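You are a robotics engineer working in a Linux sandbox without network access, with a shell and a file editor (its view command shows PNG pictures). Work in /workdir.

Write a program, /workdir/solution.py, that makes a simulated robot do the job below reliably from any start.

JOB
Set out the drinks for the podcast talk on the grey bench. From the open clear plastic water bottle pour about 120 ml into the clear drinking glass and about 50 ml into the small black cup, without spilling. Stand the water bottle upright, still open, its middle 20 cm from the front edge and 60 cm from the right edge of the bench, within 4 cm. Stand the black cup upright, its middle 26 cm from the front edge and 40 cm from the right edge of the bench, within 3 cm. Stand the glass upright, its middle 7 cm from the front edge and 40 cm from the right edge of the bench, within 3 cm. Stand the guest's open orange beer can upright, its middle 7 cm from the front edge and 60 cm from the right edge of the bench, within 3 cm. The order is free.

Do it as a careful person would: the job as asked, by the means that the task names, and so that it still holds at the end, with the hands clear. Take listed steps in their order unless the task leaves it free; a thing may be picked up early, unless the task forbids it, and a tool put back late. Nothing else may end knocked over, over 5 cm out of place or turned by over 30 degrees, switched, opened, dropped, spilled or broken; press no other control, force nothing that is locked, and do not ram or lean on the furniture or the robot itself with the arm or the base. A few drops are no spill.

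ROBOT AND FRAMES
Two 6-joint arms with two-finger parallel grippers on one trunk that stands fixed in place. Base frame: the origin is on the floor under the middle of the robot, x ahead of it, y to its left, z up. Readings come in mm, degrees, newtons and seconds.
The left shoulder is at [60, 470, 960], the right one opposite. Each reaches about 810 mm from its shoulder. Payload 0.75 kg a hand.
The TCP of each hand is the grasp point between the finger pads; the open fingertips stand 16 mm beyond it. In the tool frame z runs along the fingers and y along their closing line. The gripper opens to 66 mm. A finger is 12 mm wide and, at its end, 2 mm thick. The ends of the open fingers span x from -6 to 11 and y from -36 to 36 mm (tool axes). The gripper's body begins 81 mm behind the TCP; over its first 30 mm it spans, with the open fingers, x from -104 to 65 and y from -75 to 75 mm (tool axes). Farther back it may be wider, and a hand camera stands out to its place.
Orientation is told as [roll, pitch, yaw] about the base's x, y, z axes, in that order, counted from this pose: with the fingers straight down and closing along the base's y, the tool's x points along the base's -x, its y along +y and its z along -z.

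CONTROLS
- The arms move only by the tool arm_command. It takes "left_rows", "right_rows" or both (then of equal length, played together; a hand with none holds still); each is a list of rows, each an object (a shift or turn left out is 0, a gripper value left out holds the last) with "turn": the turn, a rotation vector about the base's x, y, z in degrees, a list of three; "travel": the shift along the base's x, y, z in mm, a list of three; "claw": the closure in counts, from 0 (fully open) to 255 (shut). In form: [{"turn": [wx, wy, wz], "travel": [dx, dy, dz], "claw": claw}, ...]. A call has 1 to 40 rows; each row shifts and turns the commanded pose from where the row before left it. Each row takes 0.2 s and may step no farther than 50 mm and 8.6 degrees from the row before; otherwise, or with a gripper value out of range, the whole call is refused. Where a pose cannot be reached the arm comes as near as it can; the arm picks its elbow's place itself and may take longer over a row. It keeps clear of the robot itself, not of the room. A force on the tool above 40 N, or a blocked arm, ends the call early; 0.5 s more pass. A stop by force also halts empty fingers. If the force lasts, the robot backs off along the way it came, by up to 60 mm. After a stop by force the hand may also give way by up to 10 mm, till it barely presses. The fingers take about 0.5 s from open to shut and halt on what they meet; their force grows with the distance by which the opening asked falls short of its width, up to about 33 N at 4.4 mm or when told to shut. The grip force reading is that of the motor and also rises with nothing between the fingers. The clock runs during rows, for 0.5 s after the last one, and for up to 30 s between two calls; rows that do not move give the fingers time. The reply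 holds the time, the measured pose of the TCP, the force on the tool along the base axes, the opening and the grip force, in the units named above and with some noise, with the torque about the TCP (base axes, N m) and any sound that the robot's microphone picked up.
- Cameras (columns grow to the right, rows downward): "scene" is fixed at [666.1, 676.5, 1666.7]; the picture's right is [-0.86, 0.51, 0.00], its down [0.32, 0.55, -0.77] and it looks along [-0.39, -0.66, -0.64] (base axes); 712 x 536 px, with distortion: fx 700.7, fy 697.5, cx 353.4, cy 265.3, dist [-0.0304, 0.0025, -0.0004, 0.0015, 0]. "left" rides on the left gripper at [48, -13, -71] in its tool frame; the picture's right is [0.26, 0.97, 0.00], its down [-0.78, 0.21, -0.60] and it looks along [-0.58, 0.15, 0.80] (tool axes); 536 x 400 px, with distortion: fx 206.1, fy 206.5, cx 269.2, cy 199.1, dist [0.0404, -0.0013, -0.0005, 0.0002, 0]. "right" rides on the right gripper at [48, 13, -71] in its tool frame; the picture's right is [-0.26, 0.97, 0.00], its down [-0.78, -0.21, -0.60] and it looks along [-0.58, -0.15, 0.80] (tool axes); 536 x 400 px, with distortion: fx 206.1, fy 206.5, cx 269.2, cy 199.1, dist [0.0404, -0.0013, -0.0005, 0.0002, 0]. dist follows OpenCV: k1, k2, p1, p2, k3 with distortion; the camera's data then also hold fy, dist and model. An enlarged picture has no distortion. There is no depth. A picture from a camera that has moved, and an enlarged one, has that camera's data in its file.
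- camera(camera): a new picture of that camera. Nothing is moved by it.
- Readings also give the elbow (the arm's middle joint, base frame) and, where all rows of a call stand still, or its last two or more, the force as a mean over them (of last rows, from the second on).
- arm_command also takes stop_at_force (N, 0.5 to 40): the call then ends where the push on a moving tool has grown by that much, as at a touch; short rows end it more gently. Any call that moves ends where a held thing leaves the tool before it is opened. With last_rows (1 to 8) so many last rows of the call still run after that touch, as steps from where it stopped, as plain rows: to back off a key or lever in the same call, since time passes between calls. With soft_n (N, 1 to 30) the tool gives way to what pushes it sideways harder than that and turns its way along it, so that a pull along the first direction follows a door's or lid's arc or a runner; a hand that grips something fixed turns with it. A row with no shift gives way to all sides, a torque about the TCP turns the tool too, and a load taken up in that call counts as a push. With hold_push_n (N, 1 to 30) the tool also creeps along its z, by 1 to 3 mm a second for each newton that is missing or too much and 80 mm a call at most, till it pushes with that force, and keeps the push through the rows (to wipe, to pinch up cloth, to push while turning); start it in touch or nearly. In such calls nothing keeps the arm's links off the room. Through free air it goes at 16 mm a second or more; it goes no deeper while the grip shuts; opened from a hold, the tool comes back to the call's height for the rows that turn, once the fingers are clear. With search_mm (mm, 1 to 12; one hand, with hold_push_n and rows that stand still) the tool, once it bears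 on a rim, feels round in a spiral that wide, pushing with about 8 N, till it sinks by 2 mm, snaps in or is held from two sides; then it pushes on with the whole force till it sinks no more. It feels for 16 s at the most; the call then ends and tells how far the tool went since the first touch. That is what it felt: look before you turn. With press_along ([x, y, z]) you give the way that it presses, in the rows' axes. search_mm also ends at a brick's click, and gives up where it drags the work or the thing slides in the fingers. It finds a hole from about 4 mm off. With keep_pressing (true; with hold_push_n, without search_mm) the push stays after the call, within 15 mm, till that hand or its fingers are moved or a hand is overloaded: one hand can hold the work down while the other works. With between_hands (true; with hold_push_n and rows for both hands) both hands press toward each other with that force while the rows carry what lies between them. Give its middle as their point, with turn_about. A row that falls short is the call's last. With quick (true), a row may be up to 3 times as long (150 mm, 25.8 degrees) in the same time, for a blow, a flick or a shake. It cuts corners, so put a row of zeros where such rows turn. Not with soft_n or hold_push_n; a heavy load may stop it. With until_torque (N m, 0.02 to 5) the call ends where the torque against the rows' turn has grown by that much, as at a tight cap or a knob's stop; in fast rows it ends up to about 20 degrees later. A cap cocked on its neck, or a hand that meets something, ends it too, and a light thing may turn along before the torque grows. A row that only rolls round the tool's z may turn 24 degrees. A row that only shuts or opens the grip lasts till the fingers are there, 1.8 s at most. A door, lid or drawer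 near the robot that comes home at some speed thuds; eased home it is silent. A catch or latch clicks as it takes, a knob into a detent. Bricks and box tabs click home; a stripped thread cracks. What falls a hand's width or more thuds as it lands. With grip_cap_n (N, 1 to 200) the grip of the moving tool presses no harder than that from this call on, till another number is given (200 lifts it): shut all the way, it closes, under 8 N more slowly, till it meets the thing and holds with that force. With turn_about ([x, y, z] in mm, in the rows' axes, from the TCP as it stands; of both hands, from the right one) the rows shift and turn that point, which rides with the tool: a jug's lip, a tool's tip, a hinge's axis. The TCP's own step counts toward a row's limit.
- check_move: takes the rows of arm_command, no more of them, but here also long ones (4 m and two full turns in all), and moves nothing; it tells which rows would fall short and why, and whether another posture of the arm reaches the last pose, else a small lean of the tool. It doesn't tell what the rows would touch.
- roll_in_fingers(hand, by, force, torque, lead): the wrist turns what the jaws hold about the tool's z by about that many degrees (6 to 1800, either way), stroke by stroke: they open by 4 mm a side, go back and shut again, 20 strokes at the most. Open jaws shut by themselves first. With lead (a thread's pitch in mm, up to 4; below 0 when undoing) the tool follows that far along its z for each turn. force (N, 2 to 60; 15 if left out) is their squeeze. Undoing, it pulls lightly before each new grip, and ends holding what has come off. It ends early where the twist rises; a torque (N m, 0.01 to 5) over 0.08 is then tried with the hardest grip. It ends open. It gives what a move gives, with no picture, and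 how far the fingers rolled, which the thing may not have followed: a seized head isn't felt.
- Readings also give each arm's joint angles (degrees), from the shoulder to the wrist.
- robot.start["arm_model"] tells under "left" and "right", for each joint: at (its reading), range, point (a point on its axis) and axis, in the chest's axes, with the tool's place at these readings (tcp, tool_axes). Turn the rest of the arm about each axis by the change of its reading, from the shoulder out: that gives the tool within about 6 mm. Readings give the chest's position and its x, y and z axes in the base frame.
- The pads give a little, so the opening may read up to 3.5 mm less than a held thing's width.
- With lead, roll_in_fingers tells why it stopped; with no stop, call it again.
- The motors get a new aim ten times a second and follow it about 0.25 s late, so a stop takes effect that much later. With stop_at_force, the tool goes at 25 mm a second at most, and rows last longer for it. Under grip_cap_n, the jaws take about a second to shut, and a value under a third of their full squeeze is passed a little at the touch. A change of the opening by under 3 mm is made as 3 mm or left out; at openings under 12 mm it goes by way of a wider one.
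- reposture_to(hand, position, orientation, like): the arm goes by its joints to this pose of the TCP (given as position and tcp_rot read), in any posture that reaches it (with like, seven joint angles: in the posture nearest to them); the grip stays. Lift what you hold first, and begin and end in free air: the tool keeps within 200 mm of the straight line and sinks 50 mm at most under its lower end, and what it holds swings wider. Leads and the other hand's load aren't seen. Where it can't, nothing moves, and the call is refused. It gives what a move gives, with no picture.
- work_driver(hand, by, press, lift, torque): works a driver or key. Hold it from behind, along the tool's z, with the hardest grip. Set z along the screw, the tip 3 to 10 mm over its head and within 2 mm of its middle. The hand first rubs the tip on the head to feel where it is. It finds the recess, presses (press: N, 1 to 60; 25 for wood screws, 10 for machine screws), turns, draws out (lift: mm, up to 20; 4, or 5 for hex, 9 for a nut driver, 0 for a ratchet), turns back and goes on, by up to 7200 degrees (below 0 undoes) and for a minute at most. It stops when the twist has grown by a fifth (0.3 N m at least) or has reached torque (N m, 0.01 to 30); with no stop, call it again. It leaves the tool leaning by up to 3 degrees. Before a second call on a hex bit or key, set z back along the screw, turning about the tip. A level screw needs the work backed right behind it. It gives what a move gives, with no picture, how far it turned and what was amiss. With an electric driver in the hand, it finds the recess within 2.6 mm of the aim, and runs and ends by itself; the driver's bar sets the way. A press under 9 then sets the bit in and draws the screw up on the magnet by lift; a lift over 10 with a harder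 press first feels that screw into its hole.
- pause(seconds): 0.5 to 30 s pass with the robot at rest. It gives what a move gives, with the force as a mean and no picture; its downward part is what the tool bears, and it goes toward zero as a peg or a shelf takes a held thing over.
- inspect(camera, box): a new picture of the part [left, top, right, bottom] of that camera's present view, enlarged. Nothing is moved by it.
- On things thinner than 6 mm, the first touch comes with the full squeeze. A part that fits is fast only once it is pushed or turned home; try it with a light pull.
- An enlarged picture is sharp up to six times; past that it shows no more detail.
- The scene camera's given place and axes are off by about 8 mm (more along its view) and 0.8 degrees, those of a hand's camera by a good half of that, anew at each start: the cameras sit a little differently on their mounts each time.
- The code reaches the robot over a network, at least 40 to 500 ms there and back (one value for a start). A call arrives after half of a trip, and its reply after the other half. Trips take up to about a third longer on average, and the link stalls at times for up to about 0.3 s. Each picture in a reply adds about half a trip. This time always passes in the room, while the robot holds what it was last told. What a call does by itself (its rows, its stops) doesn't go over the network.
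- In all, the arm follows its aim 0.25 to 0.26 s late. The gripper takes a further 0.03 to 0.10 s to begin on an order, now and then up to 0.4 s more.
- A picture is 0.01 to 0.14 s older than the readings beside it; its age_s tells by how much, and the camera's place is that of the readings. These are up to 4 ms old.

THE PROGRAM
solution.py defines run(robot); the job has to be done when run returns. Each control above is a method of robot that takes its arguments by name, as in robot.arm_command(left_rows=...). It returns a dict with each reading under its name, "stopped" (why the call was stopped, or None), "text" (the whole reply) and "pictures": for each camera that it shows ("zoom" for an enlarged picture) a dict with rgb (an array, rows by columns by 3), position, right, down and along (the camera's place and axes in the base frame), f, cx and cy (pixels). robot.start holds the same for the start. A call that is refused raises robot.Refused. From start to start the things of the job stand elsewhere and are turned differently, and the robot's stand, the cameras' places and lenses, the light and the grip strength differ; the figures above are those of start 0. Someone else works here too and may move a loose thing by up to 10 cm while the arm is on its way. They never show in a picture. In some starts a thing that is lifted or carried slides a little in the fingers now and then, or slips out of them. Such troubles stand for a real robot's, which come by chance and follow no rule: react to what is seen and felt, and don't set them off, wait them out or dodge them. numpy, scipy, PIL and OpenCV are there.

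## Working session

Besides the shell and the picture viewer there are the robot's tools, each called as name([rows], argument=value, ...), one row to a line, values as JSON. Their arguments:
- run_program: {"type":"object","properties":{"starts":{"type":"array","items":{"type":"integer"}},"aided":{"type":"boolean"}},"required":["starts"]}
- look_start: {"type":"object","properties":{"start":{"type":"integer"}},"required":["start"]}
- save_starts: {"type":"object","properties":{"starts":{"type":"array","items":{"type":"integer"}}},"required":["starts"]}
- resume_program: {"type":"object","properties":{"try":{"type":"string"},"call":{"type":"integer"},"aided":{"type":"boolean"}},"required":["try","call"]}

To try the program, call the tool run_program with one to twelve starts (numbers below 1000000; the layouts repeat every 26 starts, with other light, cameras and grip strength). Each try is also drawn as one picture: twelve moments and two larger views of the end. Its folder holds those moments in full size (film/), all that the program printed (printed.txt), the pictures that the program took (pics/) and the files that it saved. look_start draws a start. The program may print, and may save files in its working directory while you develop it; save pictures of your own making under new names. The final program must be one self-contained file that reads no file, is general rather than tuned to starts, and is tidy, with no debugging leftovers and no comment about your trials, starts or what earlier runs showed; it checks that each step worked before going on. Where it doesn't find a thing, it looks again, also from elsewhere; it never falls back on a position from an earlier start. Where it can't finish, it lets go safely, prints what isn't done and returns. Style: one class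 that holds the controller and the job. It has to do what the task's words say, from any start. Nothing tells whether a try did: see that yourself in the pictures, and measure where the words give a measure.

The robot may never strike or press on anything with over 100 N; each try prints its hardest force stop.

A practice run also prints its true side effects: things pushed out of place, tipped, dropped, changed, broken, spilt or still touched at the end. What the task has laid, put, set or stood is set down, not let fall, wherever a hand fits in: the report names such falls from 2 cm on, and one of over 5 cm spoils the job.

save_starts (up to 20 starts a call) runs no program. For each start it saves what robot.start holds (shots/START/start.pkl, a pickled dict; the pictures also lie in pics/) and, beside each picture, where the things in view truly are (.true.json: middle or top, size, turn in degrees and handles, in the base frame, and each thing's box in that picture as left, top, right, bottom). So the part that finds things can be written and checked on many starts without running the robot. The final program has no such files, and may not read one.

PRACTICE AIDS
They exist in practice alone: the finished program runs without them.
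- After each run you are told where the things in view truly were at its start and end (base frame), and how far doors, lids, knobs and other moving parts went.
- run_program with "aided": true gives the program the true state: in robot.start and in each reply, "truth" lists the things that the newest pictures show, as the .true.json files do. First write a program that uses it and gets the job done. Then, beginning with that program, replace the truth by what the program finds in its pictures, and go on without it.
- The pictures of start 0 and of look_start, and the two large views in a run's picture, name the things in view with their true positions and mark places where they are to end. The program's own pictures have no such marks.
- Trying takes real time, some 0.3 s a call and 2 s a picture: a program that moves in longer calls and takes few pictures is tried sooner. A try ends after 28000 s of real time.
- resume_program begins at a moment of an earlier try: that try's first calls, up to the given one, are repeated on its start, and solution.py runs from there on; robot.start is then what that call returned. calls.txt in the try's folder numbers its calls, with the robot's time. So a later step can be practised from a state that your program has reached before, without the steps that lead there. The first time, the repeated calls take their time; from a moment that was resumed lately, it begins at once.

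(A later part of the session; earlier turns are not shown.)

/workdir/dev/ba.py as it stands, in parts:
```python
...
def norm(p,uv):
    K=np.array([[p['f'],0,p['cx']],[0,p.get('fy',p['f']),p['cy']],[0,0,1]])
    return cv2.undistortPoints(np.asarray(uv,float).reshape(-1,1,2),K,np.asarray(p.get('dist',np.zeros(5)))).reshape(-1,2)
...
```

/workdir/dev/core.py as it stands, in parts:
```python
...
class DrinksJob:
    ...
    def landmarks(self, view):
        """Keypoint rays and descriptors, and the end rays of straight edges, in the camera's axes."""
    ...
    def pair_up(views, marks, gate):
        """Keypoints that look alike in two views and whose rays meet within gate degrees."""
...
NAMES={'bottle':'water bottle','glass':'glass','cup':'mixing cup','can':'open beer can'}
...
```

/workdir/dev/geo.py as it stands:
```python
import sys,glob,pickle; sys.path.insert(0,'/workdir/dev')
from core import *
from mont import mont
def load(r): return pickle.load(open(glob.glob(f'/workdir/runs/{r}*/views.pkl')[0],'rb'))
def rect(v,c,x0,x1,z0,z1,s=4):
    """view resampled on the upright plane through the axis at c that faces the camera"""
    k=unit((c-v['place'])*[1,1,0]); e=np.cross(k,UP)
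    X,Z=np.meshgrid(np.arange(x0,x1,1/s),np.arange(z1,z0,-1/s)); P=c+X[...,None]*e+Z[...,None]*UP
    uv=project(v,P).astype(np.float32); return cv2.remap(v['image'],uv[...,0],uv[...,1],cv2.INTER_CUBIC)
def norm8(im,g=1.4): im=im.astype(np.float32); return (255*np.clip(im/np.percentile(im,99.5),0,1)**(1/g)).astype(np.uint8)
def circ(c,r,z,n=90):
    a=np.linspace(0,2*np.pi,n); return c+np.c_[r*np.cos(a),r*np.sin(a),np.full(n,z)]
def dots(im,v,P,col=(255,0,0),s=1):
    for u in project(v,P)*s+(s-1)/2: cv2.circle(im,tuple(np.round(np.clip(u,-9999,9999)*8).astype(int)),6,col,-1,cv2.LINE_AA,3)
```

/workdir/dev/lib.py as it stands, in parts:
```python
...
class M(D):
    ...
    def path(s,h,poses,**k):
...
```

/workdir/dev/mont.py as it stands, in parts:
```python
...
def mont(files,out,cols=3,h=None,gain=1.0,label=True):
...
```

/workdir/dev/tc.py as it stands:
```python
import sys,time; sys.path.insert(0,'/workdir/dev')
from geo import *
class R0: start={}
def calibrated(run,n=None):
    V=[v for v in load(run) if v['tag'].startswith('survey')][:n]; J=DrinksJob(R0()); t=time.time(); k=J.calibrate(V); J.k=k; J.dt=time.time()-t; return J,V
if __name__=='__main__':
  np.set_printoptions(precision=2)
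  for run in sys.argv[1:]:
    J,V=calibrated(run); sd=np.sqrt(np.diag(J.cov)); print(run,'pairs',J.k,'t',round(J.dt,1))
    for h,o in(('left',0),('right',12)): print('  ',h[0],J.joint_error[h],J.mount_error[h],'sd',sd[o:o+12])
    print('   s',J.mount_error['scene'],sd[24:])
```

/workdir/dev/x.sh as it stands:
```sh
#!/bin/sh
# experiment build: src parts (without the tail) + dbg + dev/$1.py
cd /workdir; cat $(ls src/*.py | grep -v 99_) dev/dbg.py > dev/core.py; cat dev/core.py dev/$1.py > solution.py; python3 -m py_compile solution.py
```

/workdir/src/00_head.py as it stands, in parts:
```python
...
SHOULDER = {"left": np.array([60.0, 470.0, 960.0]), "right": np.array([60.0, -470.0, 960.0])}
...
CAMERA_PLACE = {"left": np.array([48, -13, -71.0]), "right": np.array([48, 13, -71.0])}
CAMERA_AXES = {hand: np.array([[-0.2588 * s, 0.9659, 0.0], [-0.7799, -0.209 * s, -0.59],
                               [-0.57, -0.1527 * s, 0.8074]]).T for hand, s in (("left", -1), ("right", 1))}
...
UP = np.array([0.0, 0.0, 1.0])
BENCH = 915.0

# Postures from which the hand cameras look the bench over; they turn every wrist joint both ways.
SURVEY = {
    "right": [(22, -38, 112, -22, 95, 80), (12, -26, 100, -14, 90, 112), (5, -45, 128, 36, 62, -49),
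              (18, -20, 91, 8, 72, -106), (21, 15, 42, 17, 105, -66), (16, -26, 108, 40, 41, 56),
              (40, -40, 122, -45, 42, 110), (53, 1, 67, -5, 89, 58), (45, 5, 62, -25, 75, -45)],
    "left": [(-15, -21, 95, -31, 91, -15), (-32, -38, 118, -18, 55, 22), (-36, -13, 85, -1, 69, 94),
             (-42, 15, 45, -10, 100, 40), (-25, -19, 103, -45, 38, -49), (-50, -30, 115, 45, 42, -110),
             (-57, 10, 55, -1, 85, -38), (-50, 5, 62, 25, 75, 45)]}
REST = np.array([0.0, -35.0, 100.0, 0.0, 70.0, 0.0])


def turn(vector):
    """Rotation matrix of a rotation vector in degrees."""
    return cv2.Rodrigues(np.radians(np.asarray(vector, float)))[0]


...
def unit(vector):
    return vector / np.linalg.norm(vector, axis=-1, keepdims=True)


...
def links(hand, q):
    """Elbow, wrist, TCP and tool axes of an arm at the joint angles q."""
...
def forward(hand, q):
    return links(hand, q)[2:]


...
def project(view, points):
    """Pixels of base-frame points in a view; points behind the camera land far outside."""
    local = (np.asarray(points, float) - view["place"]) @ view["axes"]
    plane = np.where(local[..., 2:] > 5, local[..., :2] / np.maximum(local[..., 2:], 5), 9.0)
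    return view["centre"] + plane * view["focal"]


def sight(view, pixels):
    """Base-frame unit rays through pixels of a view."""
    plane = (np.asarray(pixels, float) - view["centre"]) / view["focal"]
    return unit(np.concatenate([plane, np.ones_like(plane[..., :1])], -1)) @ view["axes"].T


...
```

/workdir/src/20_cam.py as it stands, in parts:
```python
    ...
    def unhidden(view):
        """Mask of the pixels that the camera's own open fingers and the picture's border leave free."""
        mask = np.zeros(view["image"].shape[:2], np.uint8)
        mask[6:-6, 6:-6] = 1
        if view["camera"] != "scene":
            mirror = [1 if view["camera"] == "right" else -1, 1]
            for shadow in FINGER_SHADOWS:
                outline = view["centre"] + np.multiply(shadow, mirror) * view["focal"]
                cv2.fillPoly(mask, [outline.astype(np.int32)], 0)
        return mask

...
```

View /workdir/dev/m.png

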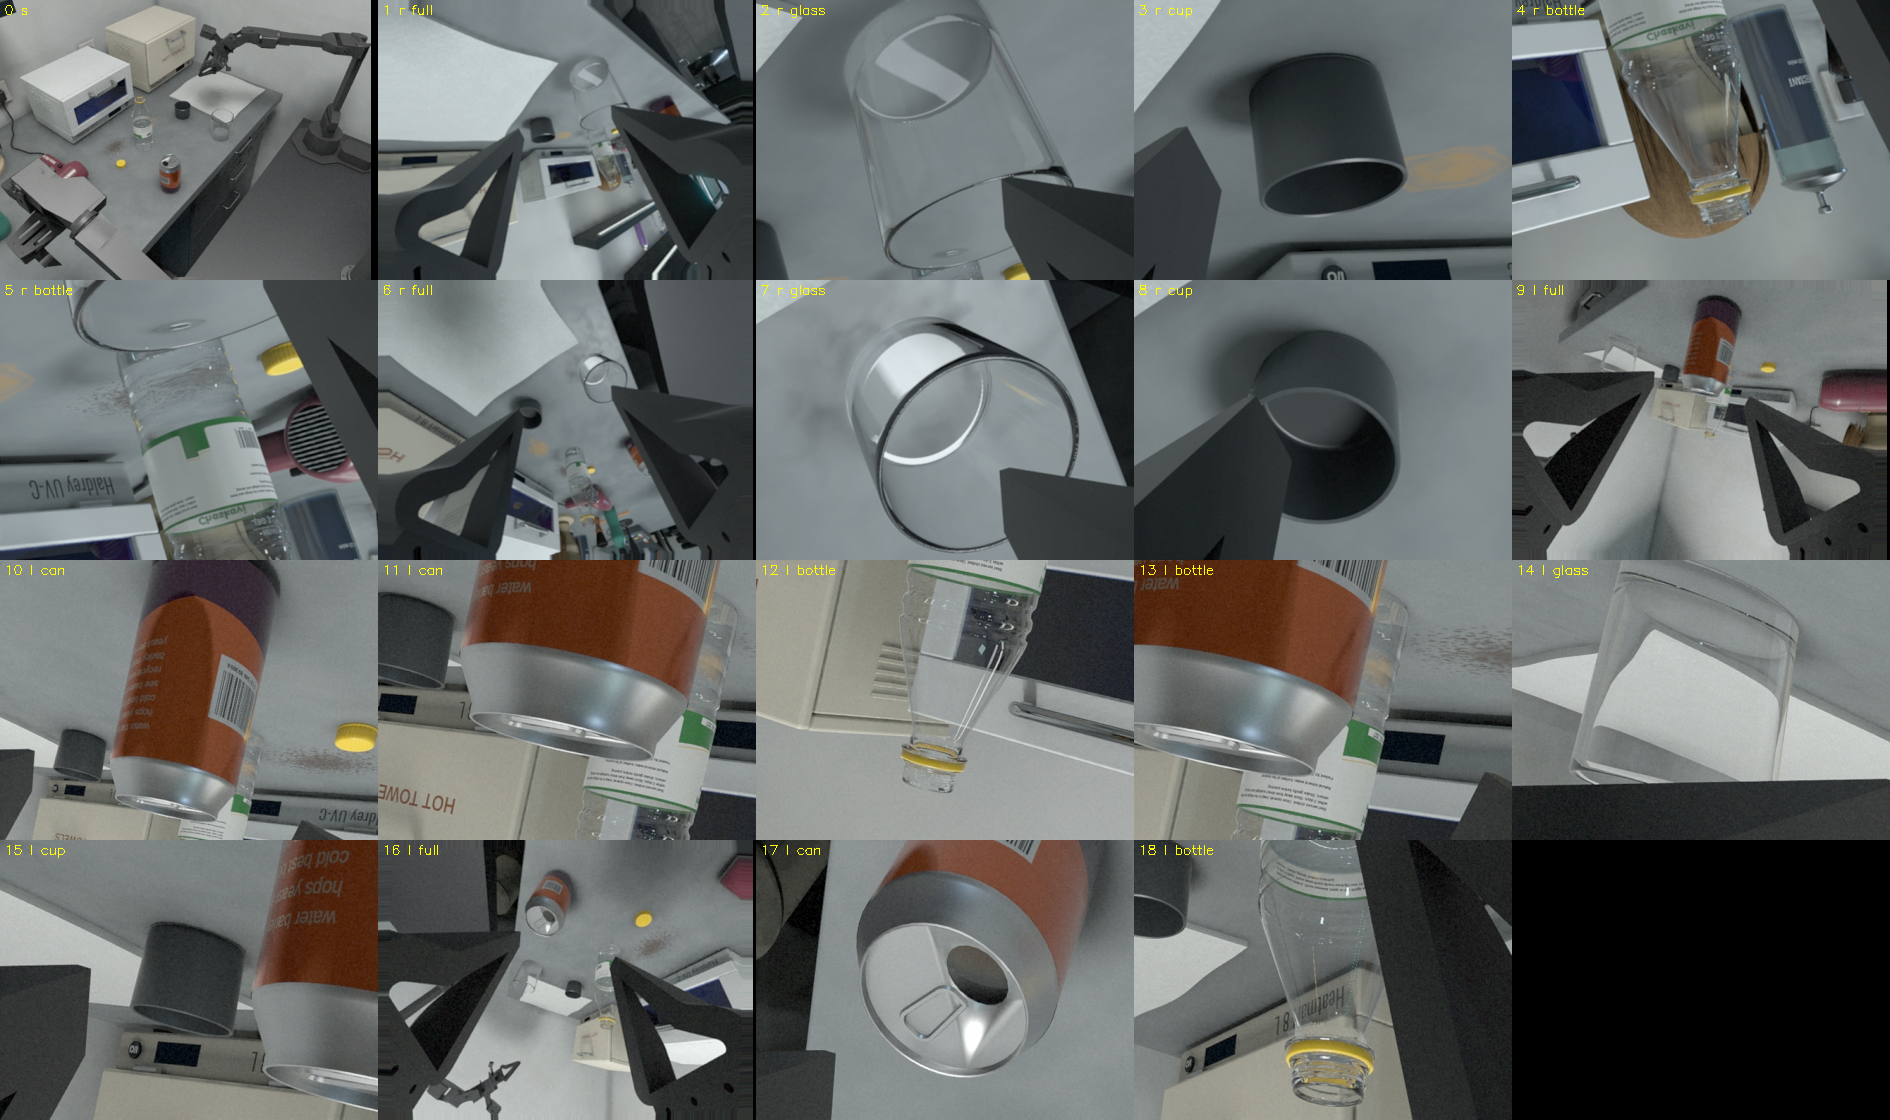

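```bash
cd /workdir; python3 - <<'E'
s=open('src/00_head.py').read()
s=s.replace('''BENCH = 915.0
''','''BENCH = 915.0

# The things. rims: circles that show, as (radius, height, degrees to either side of the near point);
# wall: two (radius, height) of the outline; paint: (colour, radius, lowest, highest, degrees).
THINGS = {
    "glass": {"radius": 38.7, "height": 92, "rims": [(37.4, 92, 180), (37.4, 92, 174), (32.5, 12.5, 180)],
              "wall": [(35.2, 5), (38.6, 88)], "paint": []},
    "cup": {"radius": 31.5, "height": 50, "rims": [(30.4, 50, 180), (29, 0.5, 75)],
            "wall": [(29.2, 4), (31.3, 46)], "paint": [("dark", 30, 10, 42, 55)]},
    "can": {"radius": 32.7, "height": 115, "rims": [(26.3, 115, 180), (32.7, 98.5, 70)],
            "wall": [(32.7, 15), (32.7, 95)], "paint": [("orange", 32.7, 50, 92, 55)]},
    "bottle": {"radius": 32.2, "height": 213, "rims": [(15.6, 199.3, 120), (32.2, 61.5, 70), (32.2, 111.5, 70)],
               "wall": [(32.2, 65), (32.2, 108)],
               "paint": [("yellow", 15, 199.3, 199.3, 100), ("green", 32.2, 63.5, 63.5, 55)]}}
''')
open('src/00_head.py','w').write(s)
E
cat > src/40_find.py <<'E'

    # ---------------------------------------------------------- finding things

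    @staticmethod
    def colours(view):
        """Maps, from 0 to 1, of the colours by which the things are known."""
        if "colours" not in view:
            red, green, blue = np.log(cv2.GaussianBlur(view["image"].astype(np.float32), (0, 0), 0.6) + 4).transpose(2, 0, 1)
            warm, cool = red - green, blue - green
            warm, cool = warm - np.median(warm), cool - np.median(cool)
            view["colours"] = {name: np.clip(share, 0, 1).astype(np.float32) for name, share in {
                "orange": np.minimum(warm - 0.25, -cool) * 4,
                "yellow": np.minimum(-cool - 0.15, 0.55 - warm) * 3,
                "green": np.minimum(-warm - 0.08, -cool - 0.03) * 5,
                "dark": (np.percentile(green, 70) - green - 0.3) * 3 - np.abs(warm) * 3}.items()}
        return view["colours"]

    @staticmethod
    def edges(view, blur):
        """Edge strength and direction (as a doubled angle) per pixel, whatever the contrast."""
        if ("edges", blur) not in view:
            image = cv2.GaussianBlur(np.sqrt(view["image"].astype(np.float32) + 2), (0, 0), 0.5 + blur / 4)
            gx, gy = cv2.Scharr(image, -1, 1, 0), cv2.Scharr(image, -1, 0, 1)
            tensor = np.dstack([(gx * gx - gy * gy).sum(2), 2 * (gx * gy).sum(2), (gx * gx + gy * gy).sum(2)])
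            tensor = cv2.GaussianBlur(tensor, (0, 0), blur)
            usual = cv2.GaussianBlur(tensor[..., 2], (0, 0), 2 * blur + 1) + 3 * np.median(tensor[..., 2])
            view["edges", blur] = tensor[..., :2] / np.sqrt(usual * (usual + tensor[..., 2]))[..., None]
        return view["edges", blur]

    @staticmethod
    def sample(layer, pixels):
        """Values of a picture layer at an array of rows of pixels; zero outside."""
        return np.concatenate([cv2.remap(layer, part.astype(np.float32), None, cv2.INTER_LINEAR)
                               for part in np.array_split(pixels, len(pixels) // 30000 + 1)])

    def along_edges(self, view, points, tangents, blur):
        """How well the view's edges bear out a line at these points, and which points are in view."""
        pixels = project(view, points)
        way = project(view, points + tangents) - pixels
        doubled = np.stack([way[..., 1] ** 2 - way[..., 0] ** 2, -2 * way[..., 0] * way[..., 1]], -1)
        doubled /= np.linalg.norm(doubled, axis=-1, keepdims=True) + 1e-9
        seen = self.sample(self.unhidden(view), pixels)
        return (self.sample(self.edges(view, blur), pixels) * doubled).sum(-1) * seen, seen

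    def likeness(self, view, name, places, slack):
        """How much the view speaks for the thing at each place, and how much of it is in view there."""
        thing, places = THINGS[name], places[:, None].astype(np.float32)
        offset = (view["place"] - places) * [1, 1, 0]
        near, distance = unit(offset), np.linalg.norm(offset, axis=-1, keepdims=True)
        side = np.cross(UP, near)

        def surface(radius, height, angle):
            outward = near * np.cos(angle) + side * np.sin(angle)
            return places + outward * radius + UP * height, np.cross(UP, outward)

        lines = [surface(radius, height, np.radians(np.linspace(-span, span, span // 12, endpoint=span < 170))[:, None])
                 for radius, height, span in thing["rims"]]
        radius, height = np.linspace(*thing["wall"], 6).T[..., None]
        for sign in (-1, 1):
            points = surface(radius, height, sign * np.arccos(np.minimum(radius / distance, 1)))[0]
            lines.append((points, unit(points[:, -1:] - points[:, :1]) + 0 * points))
        scale = view["focal"][0] / np.linalg.norm(view["place"] - places.mean(0)[0] - UP * thing["height"] / 2)
        blur = float(np.clip(round(slack * scale * 2) / 2, 1, 6))
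        match, seen = self.along_edges(view, *(np.concatenate(part, 1) for part in zip(*lines)), blur)
        score, shown = match.mean(1), seen.mean(1)
        for colour, radius, lowest, highest, span in thing["paint"]:
            height = np.resize([lowest, highest, (lowest + highest) / 2], 9)[:, None]
            pixels = project(view, surface(radius, height, np.radians(np.linspace(-span, span, 9))[:, None])[0])
            paint = (self.sample(self.colours(view)[colour], pixels) - 0.4) * self.sample(self.unhidden(view), pixels)
            score = score + 0.3 * paint.mean(1) / len(thing["paint"])
        return score, shown

    def search(self, views, name, middle, reach):
        """The likeliest place of a thing within reach of middle, its score, and how many views' worth show it."""
        def best(middle, reach, step, count):
            xs, ys = (np.arange(-half, half + 0.01, step) for half in np.broadcast_to(reach, 2))
            places = middle + np.stack(np.meshgrid(xs, ys, [0.0]), -1).reshape(-1, 3)
            score, shown = np.sum([self.likeness(view, name, places, step / 2) for view in views], 0)
            grid = (score - 0.1 * shown).reshape(len(ys), len(xs)).astype(np.float32)
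            peaks = np.flatnonzero(grid == cv2.dilate(grid, np.ones((7, 7))))
            return [(grid.flat[k], places[k], score[k] / max(shown[k], 0.3), shown[k])
                    for k in peaks[np.argsort(-grid.flat[peaks])[:count]]]

        found = max((best(peak[1], 6, 1.0, 1)[0] for peak in best(middle, reach, 4.0, 4)), key=lambda peak: peak[0])
        return best(found[1], 1.5, 0.25, 1)[0][1:]
E
sed -i 's/^        mask = np.zeros(view\["image"\].shape\[:2\], np.uint8)/        mask = np.zeros(view["image"].shape[:2], np.uint8)/' src/20_cam.py
sh dev/x.sh e12
cat > dev/tf.py <<'E'
import sys; sys.path.insert(0,'/workdir/dev')
from tc import *
for run in sys.argv[1:]:
    J,V=calibrated(run); T={}
    for v in V: T.update(v['truth'])
    for n in THINGS:
        t=time.time(); p,s,k=J.search(V,n,np.array([470,0,BENCH]),(230,400)); c=np.array(T[NAMES[n]]['centre'])
        print(run,n,p[:2],'err',(p-c)[:2],'score %.2f shown %.1f t %.1f'%(s,k,time.time()-t),' '.join('%.2f'%(a[0]/b[0]) if b[0]>.6 else '-' for a,b in [J.likeness(v,n,p[None],.5) for v in V]))
E
python3 dev/tf.py 019_start104 019_start111 019_start117 019_start119
```

```text
019_start104 glass [ 507.2 -102. ] err [-0.8 -2. ] score 0.52 shown 11.3 t 6.3 - - 0.26 0.61 0.56 0.65 - 0.65 0.56 - 0.43 0.45 0.53 0.48 - 0.61 - 0.47
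019_start104 cup [384.  -21.5] err [-2.   0.5] score 1.10 shown 8.8 t 3.8 - - 1.07 1.09 - - - 0.86 - 1.27 1.25 1.20 1.02 - - 1.16 - 1.09
019_start104 can [333.2 282.8] err [-1.8  3.8] score 0.67 shown 4.4 t 3.5 - - - 0.57 - - - - - 0.53 - 0.72 - - - - - 0.89
019_start104 bottle [571.2  55.2] err [-0.8  2.2] score 0.51 shown 9.0 t 4.1 - - 0.01 - 0.20 - - - - - 0.52 0.67 0.79 0.71 - - 0.79 0.56
019_start111 glass [ 595.  -247.8] err [-5.  -3.8] score 0.47 shown 9.7 t 5.6 - - - 0.52 0.54 0.62 - 0.40 - - 0.20 - - - - - 0.53 0.60
019_start111 cup [ 444.2 -253.8] err [-4.8 -2.8] score 1.02 shown 8.9 t 3.8 - - 1.14 0.82 - - - 1.01 - 0.91 - 1.08 1.12 - - 1.13 - 1.02
019_start111 can [396.5 233.5] err [-4.5 -3.5] score 0.57 shown 6.7 t 3.6 - - - 0.61 0.56 - - - - 0.76 0.77 0.05 - - - - - 0.89
019_start111 bottle [636.5 -92. ] err [-3.5 -3. ] score 0.44 shown 10.8 t 4.1 - - 0.09 0.44 - 0.56 - 0.48 0.62 - 0.33 0.54 - 0.46 - 0.38 0.48 0.58
019_start117 glass [ 389.8 -163. ] err [1.8 0. ] score 0.58 shown 9.9 t 6.2 - - 0.55 - 0.65 0.65 - 0.68 - 0.42 0.47 0.42 0.61 - - 0.63 - 0.65
019_start117 cup [287.8 -76.5] err [ 0.8 -2.5] score 0.95 shown 6.5 t 3.8 - - 0.88 - 0.86 - - - - - 1.11 1.00 1.07 - - - - 0.81
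019_start117 can [327.5 244.8] err [ 1.5 -0.2] score 0.62 shown 4.7 t 3.6 - - - 0.53 - - - - - 0.57 - 0.50 - - - - - 0.84
019_start117 bottle [529.2 -59. ] err [3.2 1. ] score 0.39 shown 10.5 t 4.2 - - 0.05 0.25 0.24 0.35 - - - - 0.25 0.45 0.39 0.47 - 0.56 - 0.73
019_start119 glass [469.8  99.2] err [-98.2 445.2] score 0.29 shown 10.4 t 6.3 - - - 0.36 0.41 - - 0.31 - 0.25 0.20 0.28 0.22 0.30 - 0.20 0.24 0.40
019_start119 cup [ 380.5 -282.5] err [-5.5 -4.5] score 1.03 shown 8.7 t 3.8 - - 1.13 0.84 - - - 1.17 - 1.03 1.02 1.09 - - - 1.28 - 0.84
019_start119 can [469.8  92.2] err [-2.2 -1.8] score 0.77 shown 10.0 t 3.5 - - - 0.75 0.72 - - 0.75 - - 0.67 0.86 0.69 0.74 - 0.94 0.76 0.87
019_start119 bottle [ 551.5 -218. ] err [-4.5 -4. ] score 0.61 shown 9.2 t 3.9 - - 0.49 0.69 0.80 0.66 - 0.71 0.80 - - - 0.53 - - - 0.54 0.58
```

```bash
cd /workdir; cat > dev/tf2.py <<'E'
import sys; sys.path.insert(0,'/workdir/dev')
from tc import *
for run in sys.argv[1:]:
    J,V=calibrated(run); T={}
    for v in V: T.update(v['truth'])
    print(run,J.joint_error,J.mount_error)
    for n in THINGS:
        c=np.r_[T[NAMES[n]]['centre'][:2],BENCH]; out=''
        for cam in('right','left','scene'):
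            W=[v for v in V if v['camera']==cam]
            p,s,k=J.search(W,n,c,12); out+=' %s %s %.2f %.1f'%(cam[0],(p-c)[:2],s,k)
        zs=[(lambda r:(r[1]*r[2],dz,r[0]-c))(J.search(V,n,c+UP*dz,8)) for dz in range(-8,9,2)]
        print('  ',n,c[:2],out,'free z',max(zs,key=lambda z:z[0])[2])
E
python3 dev/tf2.py 019_start104 019_start111 019_start117 019_start119
```

```text
019_start104 {'left': array([-1.8,  0.5, -0.3,  4.9,  0.4,  0.6]), 'right': array([ 1.2,  0.1,  0.4, -4.2, -0.5,  0.9])} {'left': array([-6.8, -2.6,  2.8, -0.3, -0.3,  0. ]), 'right': array([ 4.4, -2.1,  1.6, -0.1, -0.1,  0. ]), 'scene': array([-1.5,  2.4, -2.8,  0.5,  0.1, -0.4])}
   glass [ 508. -100.]  r [-1.  -3.8] 0.56 5.8 l [-1.2  1.2] 0.54 4.6 s [-3.2  1.5] 0.56 1.0 free z [-0.2 -1.8 -2. ]
   cup [386. -22.]  r [-0.2 -1.5] 1.10 2.6 l [-2.2  1. ] 1.16 5.2 s [-3.8  0.5] 1.21 1.0 free z [-2.   0.5  0. ]
   can [335. 279.]  r [-1.8 -1.5] 0.57 1.3 l [-1.2  3.5] 0.66 2.1 s [-3.   3.2] 0.96 1.0 free z [-1.8  3.8  0. ]
   bottle [572.  53.]  r [4.  3.5] 0.26 2.8 l [-0.2  2.2] 0.67 5.2 s [-2.8  1. ] 0.75 1.0 free z [-2.   3.2  2. ]
019_start111 {'left': array([-0.2,  0.1, -0.3, -0.7, -0.2,  3.3]), 'right': array([ 0.6, -0.1,  0.3, -2.5,  2.1,  2.2])} {'left': array([-0.5, -1.5,  3.3, -0.3, -0.8,  0.1]), 'right': array([-4.8, -1.1, -5.2, -0.4,  0.4,  0.1]), 'scene': array([-10.6,   1.1,  10.7,   0.7,  -0.1,   0.3])}
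   glass [ 600. -244.]  r [-6. -4.] 0.53 4.7 l [-4.5 -2.8] 0.40 4.0 s [-3.2 -5.2] 0.63 1.0 free z [-5.  -3.8  0. ]
   cup [ 449. -251.]  r [-6.  -3.8] 1.05 3.3 l [-3.5 -0.5] 1.11 4.5 s [-5.  -6.2] 1.14 1.0 free z [-4.8 -2.8  0. ]
   can [401. 237.]  r [-5.8 -2. ] 0.62 1.9 l [-3.5 -4.2] 0.49 3.8 s [-4.2 -2.5] 0.93 1.0 free z [-4.  -3.8 -2. ]
   bottle [640. -89.]  r [-3.2 -2. ] 0.43 4.8 l [ 1.  -6.8] 0.49 5.0 s [-3.8 -7. ] 0.68 1.0 free z [-4.  -2.8  2. ]
019_start117 {'left': array([ 0.1,  0.2, -0.6, -0.4,  0.2, -3. ]), 'right': array([ 0.8,  0. , -0.2, -1.9, -0.5, -0.7])} {'left': array([-2.4,  1.6,  3.2, -0.4,  0. , -0.1]), 'right': array([-5.3,  2.9,  6. ,  0.1, -0. , -0.1]), 'scene': array([ 1.6, -0.1,  7.6,  0.3, -0.5,  0.2])}
   glass [ 388. -163.]  r [1.8 1. ] 0.64 4.5 l [ 2.8 -4. ] 0.56 4.4 s [2.5 2.2] 0.70 1.0 free z [ 1.8 -0.2  2. ]
   cup [287. -74.]  r [0.2 2. ] 1.04 2.2 l [ 1.  -4.8] 1.07 3.3 s [5.2 3.5] 1.21 1.0 free z [ 0.8 -0.5  4. ]
   can [326. 245.]  r [-0.5  0.5] 0.69 1.4 l [1.2 0. ] 0.53 2.2 s [4.  0.2] 0.94 1.0 free z [1.5 0.  2. ]
   bottle [526. -60.]  r [2.5 4. ] 0.37 4.6 l [ 4.5 -3.2] 0.52 4.8 s [4.5 3. ] 0.79 1.0 free z [0.8 1.  4. ]
019_start119 {'left': array([-1.2,  0.3, -0.2,  1.7, -0.5, -2.1]), 'right': array([ 0.6, -0.1,  0.4, -3. ,  1.7,  0.4])} {'left': array([-4. ,  1.8,  7.9,  0.5, -0.2, -0. ]), 'right': array([-1.4, -0.9,  1.5, -0.2, -0.6,  0. ]), 'scene': array([-6.5, -2.9,  1.5,  0.2,  0.3,  0.1])}
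   glass [ 568. -346.]  r [-7.8 -5.2] 0.65 2.4 l [-2.5 -9.5] 0.18 2.9 s [ 0.8 -7.2] 0.78 1.0 free z [-1.8 -7.2 -2. ]
   cup [ 386. -278.]  r [-5.5 -3.8] 1.00 3.2 l [-5.8 -6.2] 1.12 4.6 s [-1.  -6.2] 1.12 1.0 free z [-5.5 -4.5  0. ]
   can [472.  94.]  r [-5. -5.] 0.83 3.0 l [-2.  -1.5] 0.78 6.0 s [ 0.2 -4.5] 1.00 1.0 free z [-1.8 -2.  -2. ]
   bottle [ 556. -214.]  r [-5. -4.] 0.70 4.9 l [-3.8 -5.5] 0.50 3.2 s [-1.8 -4.2] 0.72 1.0 free z [-4.5 -4.   0. ]
```

```bash
cd /workdir; cat > dev/tf3.py <<'E'
import sys; sys.path.insert(0,'/workdir/dev')
from tc import *
ims=[]
for run in sys.argv[1:]:
    J,V=calibrated(run); pickle.dump((J.joint_error,J.mount_error),open(glob.glob(f'/workdir/runs/{run}*')[0]+'/mycal.pkl','wb'))
    for h in('right','left'):
        W=[v for v in V if v['camera']==h]; im=np.percentile([v['image'] for v in W],70,0).astype(np.uint8); v=W[0]
        p,R=forward(h,v['joints']+J.joint_error[h])
        for s in(-1,1):
            # resample on the finger's inner plane-ish: virtual nominal camera shifted to true place
            c=np.array([2,s*33,12.]); eye=R.T@(v['place']-p); k=unit(c-eye); e=unit(np.cross(k,[1.,0,0])); w=np.cross(e,k)
            X,Y=np.meshgrid(np.arange(-14,14,1/8),np.arange(-14,14,1/8)); P=c+X[...,None]*e+Y[...,None]*w
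            uv=project(v,p+P@R.T).astype(np.float32); o=norm8(cv2.remap(im,uv[...,0],uv[...,1],cv2.INTER_CUBIC))[...,::-1].copy()
            for x in(-6,6,11):
              for y in (33,36):
                q=np.array([x,s*y,16.])-eye; q=q/(q@k)*((c-eye)@k); cv2.circle(o,(int((q@e+14)*8),int((q@w+14)*8)),2,(0,0,255) if y==33 else (255,0,0),-1)
            ims.append(o)
mont(ims,'/workdir/dev/m.png',4)
E
python3 dev/tf3.py 019_start104 019_start111 019_start117 019_start119
```

```text
(no output)
```

View /workdir/dev/m.png

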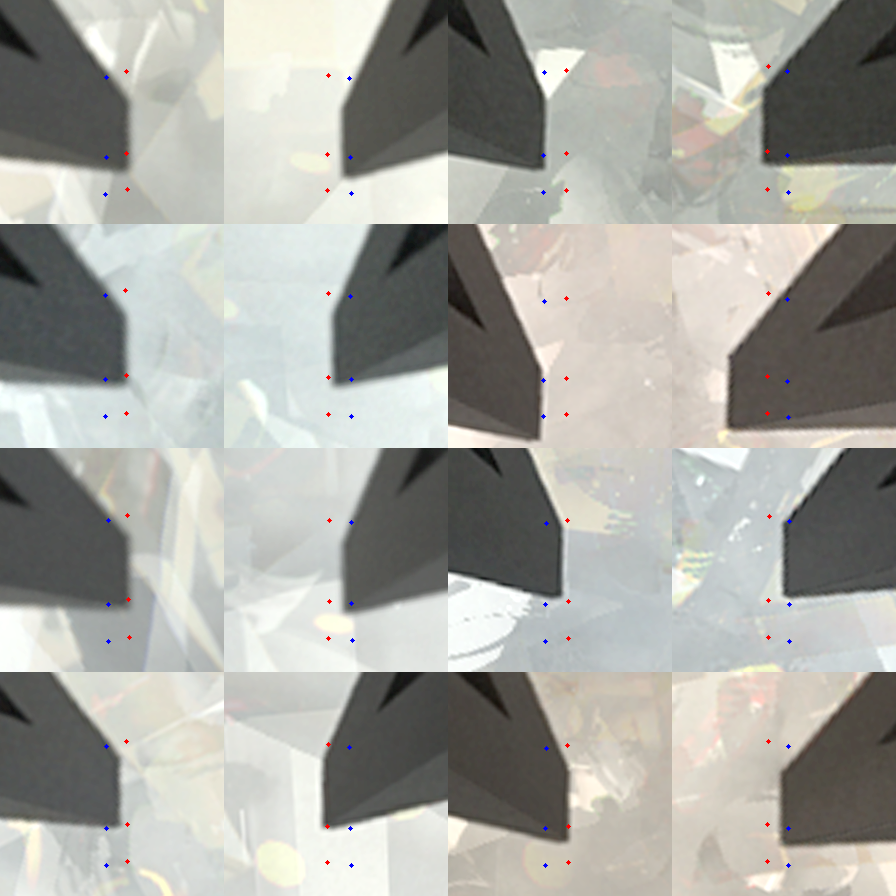

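```bash
cd /workdir; cat > dev/cal2.py <<'E'
import sys; sys.path.insert(0,'/workdir/dev')
from tc import *
import os
def tips(W):
    im=np.percentile([v['image'].mean(2) for v in W],80,0).astype(np.float32); v=W[0]; h=v['camera']; own=dict(v,place=CAMERA_PLACE[h],axes=CAMERA_AXES[h]); out=[]
    for s in(-1,1):
        c=np.array([6,s*33,16.]); k=unit(c-own['place']); e=unit(np.cross(k,[1.,0,0])); w=np.cross(e,k)
        X,Y=np.meshgrid(*[np.arange(-18,18,.125)]*2); P=c+X[...,None]*e+Y[...,None]*w
        uv=project(own,P).astype(np.float32); o=cv2.remap(im,uv,None,cv2.INTER_CUBIC)
        dark=o<(np.percentile(o,4)+np.percentile(o,70))/2; n,L,st,_=cv2.connectedComponentsWithStats(dark.astype(np.uint8)); m=L==1+st[1:,4].argmax()
        sc=np.where(m,Y-s*X,-99); j=np.unravel_index(sc.argmax(),sc.shape); out.append(sight(dict(v,axes=np.eye(3)),uv[j]))
    return np.array(out)
def prep(run):
    f=glob.glob(f'/workdir/runs/{run}*')[0]+'/prep.pkl'
    if os.path.exists(f): return pickle.load(open(f,'rb'))
    J,V=calibrated(run); marks=[J.landmarks(v) for v in V]; pairs=J.pair_up(V,marks,1.0); T={}
    for v in V: T.update(v['truth'])
    obs=[]
    for n in THINGS:
        c=np.r_[T[NAMES[n]]['centre'][:2],BENCH]
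        for i,v in enumerate(V):
            p,s,k=J.search([v],n,c,12)
            if k>.8 and s>.55: obs.append((i,c+UP*THINGS[n]['height']*.7,unit(p+UP*THINGS[n]['height']*.7-v['place'])@v['axes']))
    tp={h:tips([v for v in V if v['camera']==h]) for h in SHOULDER}
    R=dict(V=[{k:v[k] for k in('camera','focal','read','joints')} for v in V],ends=[m[2] for m in marks],pairs=pairs,obs=obs,tips=tp,x0=(J.joint_error,J.mount_error))
    pickle.dump(R,open(f,'wb')); return R
def levers(h,q):
    z=lambda q:(lambda l:np.array([l[0][2],l[1][2],l[1][2]+l[3][2,2]*100-l[3][2,0]*15]))(links(h,q)); z0=z(q); return np.array([(z(q+s)-z0) for s in np.eye(6)*.0573])
def fit(R,use,tipx=6):
    V=R['V']; first,second,one0,two0=R['pairs']; owner=np.concatenate([np.full(len(e),k) for k,e in enumerate(R['ends'])]); ends=np.concatenate(R['ends'])
    sheets,middles=np.cross(ends[:,0],ends[:,1]),unit(ends.sum(1)); sharp=np.array([v['focal'][0] for v in V]).clip(None,400)/206
    e=1e-4; hs=[.8,.25,.35,2.5,2.5,2.5,4,4,4,.4,.4,.4]+[3 if 'sag' in use else e]*5+[4 if 'base' in use else e]*3+[.5 if 'tilt' in use else e]*2+[.5 if 'back' in use else e]*6+[.01 if 'gain' in use else e/100]*6
    N=len(hs); spread=np.array(hs*2+[8,8,8,.8,.8,.8]+[1 if 'room' in use else e]); prev={'left':np.array([0,-19,91,0,109,0.]),'right':np.array([0,-19,91,0,109,0.])}
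    for v in V:
        if v['camera']!='scene':
            h=v['camera']; v['lev']=(levers(h,v['joints'])@[.3,.5,1.])[1:]; v['dir']=np.sign(v['joints']-prev[h]); prev[h]=v['joints']; rp,ra=forward(h,v['joints']); v['loc']=(ra.T@(v['read'][0]-rp),ra.T@v['read'][1])
    def adopt(x):
        P,A=[],[]
        for v in V:
            h=v['camera']
            if h=='scene': m=x[2*N:]; P.append(v['read'][0]+m[:3]); A.append(turn(m[3:6])@v['read'][1]); continue
            m=x[:N] if h=='left' else x[N:2*N]; p,a=forward(h,v['joints']+m[:6]+np.r_[0,m[12:17]*v['lev']]+m[22:28]*v['dir']+m[28:34]*(v['joints']-[0,-19,91,0,70,0])); B=turn([m[20],m[21],0])
            P.append(SHOULDER[h]+m[17:20]+B@(p+a@(v['loc'][0]+m[6:9])-SHOULDER[h])); A.append(B@a@turn(m[9:12])@v['loc'][1])
        return np.array(P),np.array(A)
    def misfit(x):
        places,axes=adopt(x); one,two=np.einsum("nij,nj->ni",axes[first],one0),np.einsum("nij,nj->ni",axes[second],two0); base=unit(places[second]-places[first])
        lever=np.hypot(np.linalg.norm(np.cross(base,one),axis=1)/sharp[second],np.linalg.norm(np.cross(base,two),axis=1)/sharp[first])
        apart=np.einsum("ni,ni->n",np.cross(base,one),two)/(lever+.05); axes=turn([0,0,x[-1]])@axes
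        across=np.sqrt(np.maximum(1-np.einsum("nij,nj->ni",axes[owner],middles)**2,.02)); skew=np.einsum("nij,nj->ni",axes[owner],sheets)/across*sharp[owner,None]/1.5
        t=[]
        for h,m in(('left',x[:N]),('right',x[N:2*N])):
            loc=[v for v in V if v['camera']==h][0]['loc']; t+=list((unit(np.array([[tipx,-33,16],[tipx,33,16.]])-loc[0]-m[6:9])-R['tips'][h]@(turn(m[9:12])@loc[1]).T).ravel())
        return np.degrees(np.r_[apart,skew[np.arange(len(skew)),np.abs(skew).argmin(1)],t])
    x=np.zeros(len(spread)); je,me=R['x0']; x[:12]=np.r_[je['left'],me['left']]; x[N:N+12]=np.r_[je['right'],me['right']]; x[2*N:-1]=me['scene']; act=np.flatnonzero(spread>2*e)
    for sc in(.4,.3,.2,.15,.12,.1,.1):
        r=misfit(x); S=np.array([misfit(x+s)-r for s in np.diag(spread/1000)[act]]).T*1000; scale=np.r_[np.full(len(first),sc),np.full(len(owner),min(sc,.07+sc/5)),np.full(12,1.)]; sh=np.zeros(len(act))
        for _ in range(10):
            w=1.5/scale**2/(1+((r+S@sh)/scale)**2/2)**2; w[-12:]=1/.05**2 if 'tip' in use else 0
            sh=-np.linalg.solve((S.T*w)@S+np.eye(len(act)),(S.T*w)@r+(x/spread)[act])
        x[act]+=sh*spread[act]
    r=misfit(x); rho=3*(lambda u:u/(1+u))((r/scale)**2/2); P,A=adopt(x)
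    err={h:[] for h in('left','right','scene')}
    for i,c,ray in R['obs']:
        d=A[i]@ray; err[V[i]['camera']].append((P[i]+d*(c[2]-P[i][2])/d[2]-c)[:2])
    return x,N,rho[:len(first)].sum(),rho[len(first):-12].sum(),r[-12:],err
if __name__=='__main__':
  for run in sys.argv[2:]:
    R=prep(run); print(run,len(R['pairs'][0]))
    for use in sys.argv[1].split(','):
        x,N,a,b,t,err=fit(R,use); print('  %-18s %6.0f %6.0f tip %.2f'%(use,a,b,np.abs(t).max()),*['%s %s %s'%(h[0],np.median(e,0),np.median(np.abs(e-np.median(e,0)),0)*1.5) for h,e in err.items()])
        if '!' in use:
            for m in (x[:N],x[N:2*N]): print('      ',m[:6].round(1),m[6:12].round(1),'sag',m[12:17].round(1),'base',m[17:22].round(1),'back',m[22:28].round(2).tolist(),'gain',(m[28:]*100).round(1),x[-1].round(2))
E
python3 dev/cal2.py none,tip,tip+sag,tip+base,tip+base+tilt,tip+back,tip+gain,tip+room 019_start104 019_start111 019_start117 019_start119
```

```text
019_start104 1413
  none                 1963   1128 tip 1.49 l [-1.4  1.3] [1.  1.1] r [-1.1 -1.9] [0.5 3. ] s [-3.   1.1] [0.2 0.5]
  tip                  2070   1135 tip 0.08 l [-1.9  2.1] [0.5 0.4] r [ 0.  -4.9] [1.  2.4] s [1.1 5.6] [0.1 0.3]
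  tip+sag              2027   1134 tip 0.06 l [-2.1  3.5] [0.7 1. ] r [-0.7 -4.6] [1.  2.8] s [0.8 7.8] [0.6 0.8]
  tip+base             2066   1136 tip 0.08 l [-1.2 -0.2] [1.1 0.9] r [-0.1 -4.7] [0.7 2.5] s [0.8 2.6] [0.3 0.3]
  tip+base+tilt        2055   1130 tip 0.08 l [-0.6 -0.4] [1.4 1.1] r [ 0.4 -4.3] [0.9 2.2] s [0.6 1.6] [0.4 0.3]
  tip+back             2016   1131 tip 0.06 l [-0.3  2.4] [0.7 0.5] r [ 0.2 -4.5] [0.3 2.3] s [-0.2  3.4] [0.1 0.8]
  tip+gain             2003   1135 tip 0.05 l [-2.2  3.4] [0.9 1.1] r [ 0.2 -4.1] [1.4 2.6] s [-2.1  4.2] [0.9 1.7]
  tip+room             2067   1136 tip 0.08 l [-1.9  2.3] [0.7 0.7] r [-0.  -4.6] [0.8 2.3] s [0.9 5.6] [0.1 0.7]
019_start111 1619
  none                 2334   1150 tip 4.23 l [-3.6 -2.6] [2.1 2.9] r [-4.5 -3.3] [1.5 0.7] s [-4.2 -5. ] [0.4 1.5]
  tip                  2287   1140 tip 0.09 l [-0.3 -3.1] [2.3 1.5] r [-3.  -5.3] [0.5 1.4] s [-0.4 -4.4] [0.4 1.3]
  tip+sag              2256   1136 tip 0.05 l [-0.4 -2.5] [1.9 1.7] r [-3.3 -5.7] [1.  1.4] s [-0.4 -3.6] [0.6 1.3]
  tip+base             2261   1122 tip 0.09 l [-1.5 -1.9] [1.8 1.4] r [-0.3 -4.8] [0.7 1.2] s [-1.5 -3.4] [0.8 1.2]
  tip+base+tilt        2249   1116 tip 0.09 l [-0.9 -3.4] [1.4 0.5] r [-0.5 -4. ] [0.9 1.7] s [-0.2 -3.8] [0.5 0.9]
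  tip+back             2256   1136 tip 0.08 l [-0.6 -4.1] [1.5 1.5] r [-4.5 -5.1] [1.3 0.8] s [-0.8 -3.7] [0.5 1.4]
  tip+gain             2229   1138 tip 0.03 l [ 0.9 -4.2] [1.7 1.9] r [-3.3 -4.6] [1.9 1.7] s [-0.8 -4.3] [0.6 1. ]
  tip+room             2263   1123 tip 0.09 l [-2.4 -8.1] [5.6 1.3] r [-0.7 -8.9] [3.7 1.9] s [-4.2 -9.5] [2.1 2. ]
019_start117 1272
  none                 1733   1263 tip 1.22 l [ 3.  -3.8] [0.7 4.9] r [0.6 1.7] [0.8 1.5] s [5.1 3.9] [0.8 1.2]
  tip                  1797   1267 tip 0.08 l [ 3.9 -0.9] [0.2 2. ] r [ 4.4 -0.3] [1.7 1.6] s [4.5 0.3] [1.  0.8]
  tip+sag              1710   1270 tip 0.05 l [3.7 0.8] [1.  0.3] r [ 4.3 -2.1] [1.4 2.7] s [ 3.5 -2.1] [1.  0.9]
  tip+base             1792   1264 tip 0.09 l [2.8 3. ] [0.5 0.9] r [ 2.9 -0.6] [1.6 1.5] s [ 2.8 -0.2] [0.9 1.2]
  tip+base+tilt        1786   1262 tip 0.10 l [3.  3.6] [0.7 1.1] r [ 2.8 -1.1] [1.6 2.5] s [ 2.4 -0.3] [0.8 1.2]
  tip+back             1762   1259 tip 0.03 l [ 2.1 -0.8] [0.3 1.2] r [ 3.  -1.2] [0.8 2.7] s [3.9 0. ] [1.3 1.3]
  tip+gain             1735   1254 tip 0.03 l [1.6 0.4] [0.6 0.3] r [ 2.8 -0.2] [2.1 2.6] s [2.3 0.1] [1.  1.1]
  tip+room             1797   1267 tip 0.08 l [ 3.8 -1.1] [0.3 1.9] r [ 4.4 -0.4] [1.7 1.6] s [4.5 0.3] [1.  0.8]
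019_start119 1583
  none                 2213   1298 tip 1.60 l [-4.6 -2.5] [2.  2.6] r [-4.8 -4.9] [1.5 1.7] s [ 1.1 -5.2] [1.4 1.5]
  tip                  2328   1319 tip 0.10 l [-2.8 -6.2] [2.1 3.2] r [-4.6 -5.4] [1.3 1.4] s [ 2.6 -6.6] [1.4 1.6]
  tip+sag              2301   1299 tip 0.07 l [-2.2 -2.2] [0.8 2.1] r [-4.1 -3.2] [0.7 0.7] s [ 1.3 -4.4] [1.4 1.6]
  tip+base             2313   1271 tip 0.08 l [-2.1 -1. ] [1.  2.8] r [-1.4 -2.7] [1.3 1.9] s [ 4.4 -2.1] [1.3 1.4]
  tip+base+tilt        2299   1270 tip 0.07 l [-1.9 -1.3] [0.9 1.1] r [-0.5 -0.1] [1.1 1.7] s [ 1.8 -0.4] [1.3 1.3]
  tip+back             2318   1303 tip 0.09 l [-2.5 -5. ] [0.5 3. ] r [-3.8 -3.6] [0.9 0.6] s [ 1.  -5.4] [1.3 1.4]
  tip+gain             2263   1280 tip 0.05 l [-1.   0.7] [1.3 0.8] r [-3.7 -0.6] [0.8 1. ] s [-0.8 -1.2] [1.4 1.3]
  tip+room             2314   1273 tip 0.08 l [-2.9 -6.3] [3.  1.5] r [-4.1 -9. ] [2.3 1.2] s [ 1.3 -7.4] [1.1 0.9]
```

```bash
cd /workdir; cat > dev/t.py <<'E'
import sys; sys.path.insert(0,'/workdir/dev')
from cal2 import *
for run in ['019_start104','019_start111','019_start117','019_start119']:
    R=prep(run); print(run)
    for tx in (2,4,6,8):
        x,N,a,b,t,err=fit(R,'tip+sag',tx); print('  %-4s %6.0f %6.0f tip %.2f'%(tx,a,b,np.abs(t).max()),*['%s %s'%(h[0],np.median(e,0)) for h,e in err.items()],x[6:12],x[N+6:N+12],x[12:17],x[N+12:N+17])
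E
python3 dev/t.py
```

```text
019_start104
  2      2221   1174 tip 0.07 l [-2.4  1.2] r [-0.6 -4.3] s [-0.6  5.6] [-14.3   0.3   4.6   0.    0.4  -0. ] [-4.4 -3.7  2.7 -0.3  0.8  0.1] [-0.7 -1.9 -3.6 -3.9  3.6] [ 0.3 -1.1 -0.6 -1.8  3.5]
  4      2124   1150 tip 0.06 l [-2.4  2.6] r [-1.  -4.2] s [0.1 7.1] [-12.    0.3   4.8   0.    0.2  -0. ] [-2.  -3.7  2.9 -0.3  0.6  0.1] [-0.7 -1.2 -3.2 -4.   3.6] [ 0.2 -1.1 -0.8 -0.8  3. ]
  6      2027   1134 tip 0.06 l [-2.1  3.5] r [-0.7 -4.6] s [0.8 7.8] [-9.7  0.2  5.   0.  -0.  -0.1] [ 0.3 -3.6  3.2 -0.3  0.3  0.1] [-0.5 -0.4 -2.7 -4.2  2.2] [-0.  -0.9 -1.  -0.1  2. ]
  8      1961   1126 tip 0.04 l [-2.   3.9] r [-0.6 -6. ] s [-1.8  4.4] [-7.4  0.2  5.2  0.  -0.3 -0.1] [ 2.6 -3.6  3.4 -0.3  0.1  0.1] [-0.4  0.2 -2.4 -4.6  3. ] [-0.1 -1.1 -1.7  0.6  1.5]
019_start111
  2      2444   1168 tip 0.05 l [ 1.6 -2. ] r [-3.  -3.5] s [ 2.7 -3.1] [-12.7   3.7  -0.7   0.3   0.3   0.2] [-10.5  -1.7  -4.9  -0.4   0.9  -0.2] [-0.5 -1.7 -2.5 -1.8  5. ] [-0.1  0.1 -0.5 -4.6  2.6]
  4      2336   1151 tip 0.06 l [-0.1 -2.9] r [-3.5 -5.5] s [-0.7 -3.5] [-10.4   3.7  -0.6   0.2   0.1   0.2] [-8.3 -1.8 -4.8 -0.4  0.8 -0.2] [-0.5 -1.4 -1.3 -0.8  3.7] [-0.1  0.  -0.5 -2.9  1.7]
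  6      2256   1136 tip 0.05 l [-0.4 -2.5] r [-3.3 -5.7] s [-0.4 -3.6] [-8.1  3.7 -0.5  0.2 -0.1  0.2] [-6.  -1.8 -4.5 -0.4  0.6 -0.2] [-0.4 -1.2 -0.3 -0.2  2.6] [-0.1 -0.3 -0.8 -1.6  0.6]
  8      2240   1131 tip 0.05 l [-0.2 -1.6] r [-3.3 -4.5] s [ 0.4 -3.3] [-5.8  3.7 -0.4  0.2 -0.3  0.2] [-3.8 -1.8 -4.2 -0.5  0.3 -0.2] [-0.3 -1.1  0.3  1.1  2.4] [ 0.2 -0.7 -0.8 -1.1  1.4]
019_start117
  2      1867   1320 tip 0.05 l [5.  0.8] r [6.1 2.9] s [5.5 0.7] [-7.4  1.3  6.2 -0.5  0.5 -0.3] [-11.7   1.2   7.5  -0.    0.5  -0.2] [-0.3  0.1 -3.7 -8.1  0.6] [-0.4  0.4  1.3 -4.4  2.4]
  4      1783   1287 tip 0.05 l [4.2 1.8] r [4.9 0.7] s [ 3.  -1.6] [-5.1  1.4  6.4 -0.5  0.2 -0.3] [-9.5  1.3  7.6  0.   0.3 -0.2] [-0.3  0.3 -4.4 -7.2  0. ] [-0.2  0.7 -0.8 -3.   1.2]
  6      1710   1270 tip 0.05 l [3.7 0.8] r [ 4.3 -2.1] s [ 3.5 -2.1] [-2.8  1.2  6.7 -0.6 -0.  -0.3] [-7.3  1.3  7.7  0.   0.2 -0.2] [ 0.1  1.1 -3.4 -7.8  0.9] [-0.1  1.  -2.5 -4.1  0.2]
  8      1701   1257 tip 0.02 l [3.  1.6] r [ 3.7 -2. ] s [2.4 0.4] [-0.5  1.2  7.  -0.6 -0.3 -0.3] [-5.   1.3  7.9  0.  -0.1 -0.2] [ 0.1  1.2 -3.4 -6.3  1.4] [ 0.1  0.7 -2.7 -3.1  1. ]
019_start119
  2      2465   1323 tip 0.06 l [-0.8 -3.3] r [-1.6 -5. ] s [-0.7 -6.1] [-11.9   1.3   9.6   0.5   0.5   0.1] [-6.4  0.1  1.7 -0.1 -0.1  0.2] [-0.9 -1.8 -2.4 -1.4  2.2] [ 0.  -0.5  1.6 -2.  -3.6]
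  4      2380   1302 tip 0.06 l [-1.  -2.9] r [-2.8 -2.6] s [ 1.7 -4.6] [-9.7  1.3  9.8  0.5  0.3  0.1] [-4.   0.1  1.8 -0.1 -0.4  0.2] [-0.8 -1.6 -2.2 -0.2  0.1] [ 0.4 -0.3  1.3 -1.4 -1.8]
  6      2301   1299 tip 0.07 l [-2.2 -2.2] r [-4.1 -3.2] s [ 1.3 -4.4] [-7.4  1.2 10.   0.4  0.1  0.1] [-1.8  0.1  2.  -0.1 -0.6  0.2] [-0.6 -0.8 -2.1 -0.9 -0.4] [ 0.4 -0.5  0.1  0.1 -2. ]
  8      2281   1300 tip 0.06 l [-2.9 -2. ] r [-3.9 -3.5] s [ 0.2 -3.2] [-5.2  1.2 10.1  0.4 -0.1  0.1] [ 0.5  0.   2.2 -0.1 -0.8  0.2] [-0.5 -0.3 -1.5 -0.6 -2.4] [ 0.5 -0.6 -0.3 -0.1 -0.5]
```

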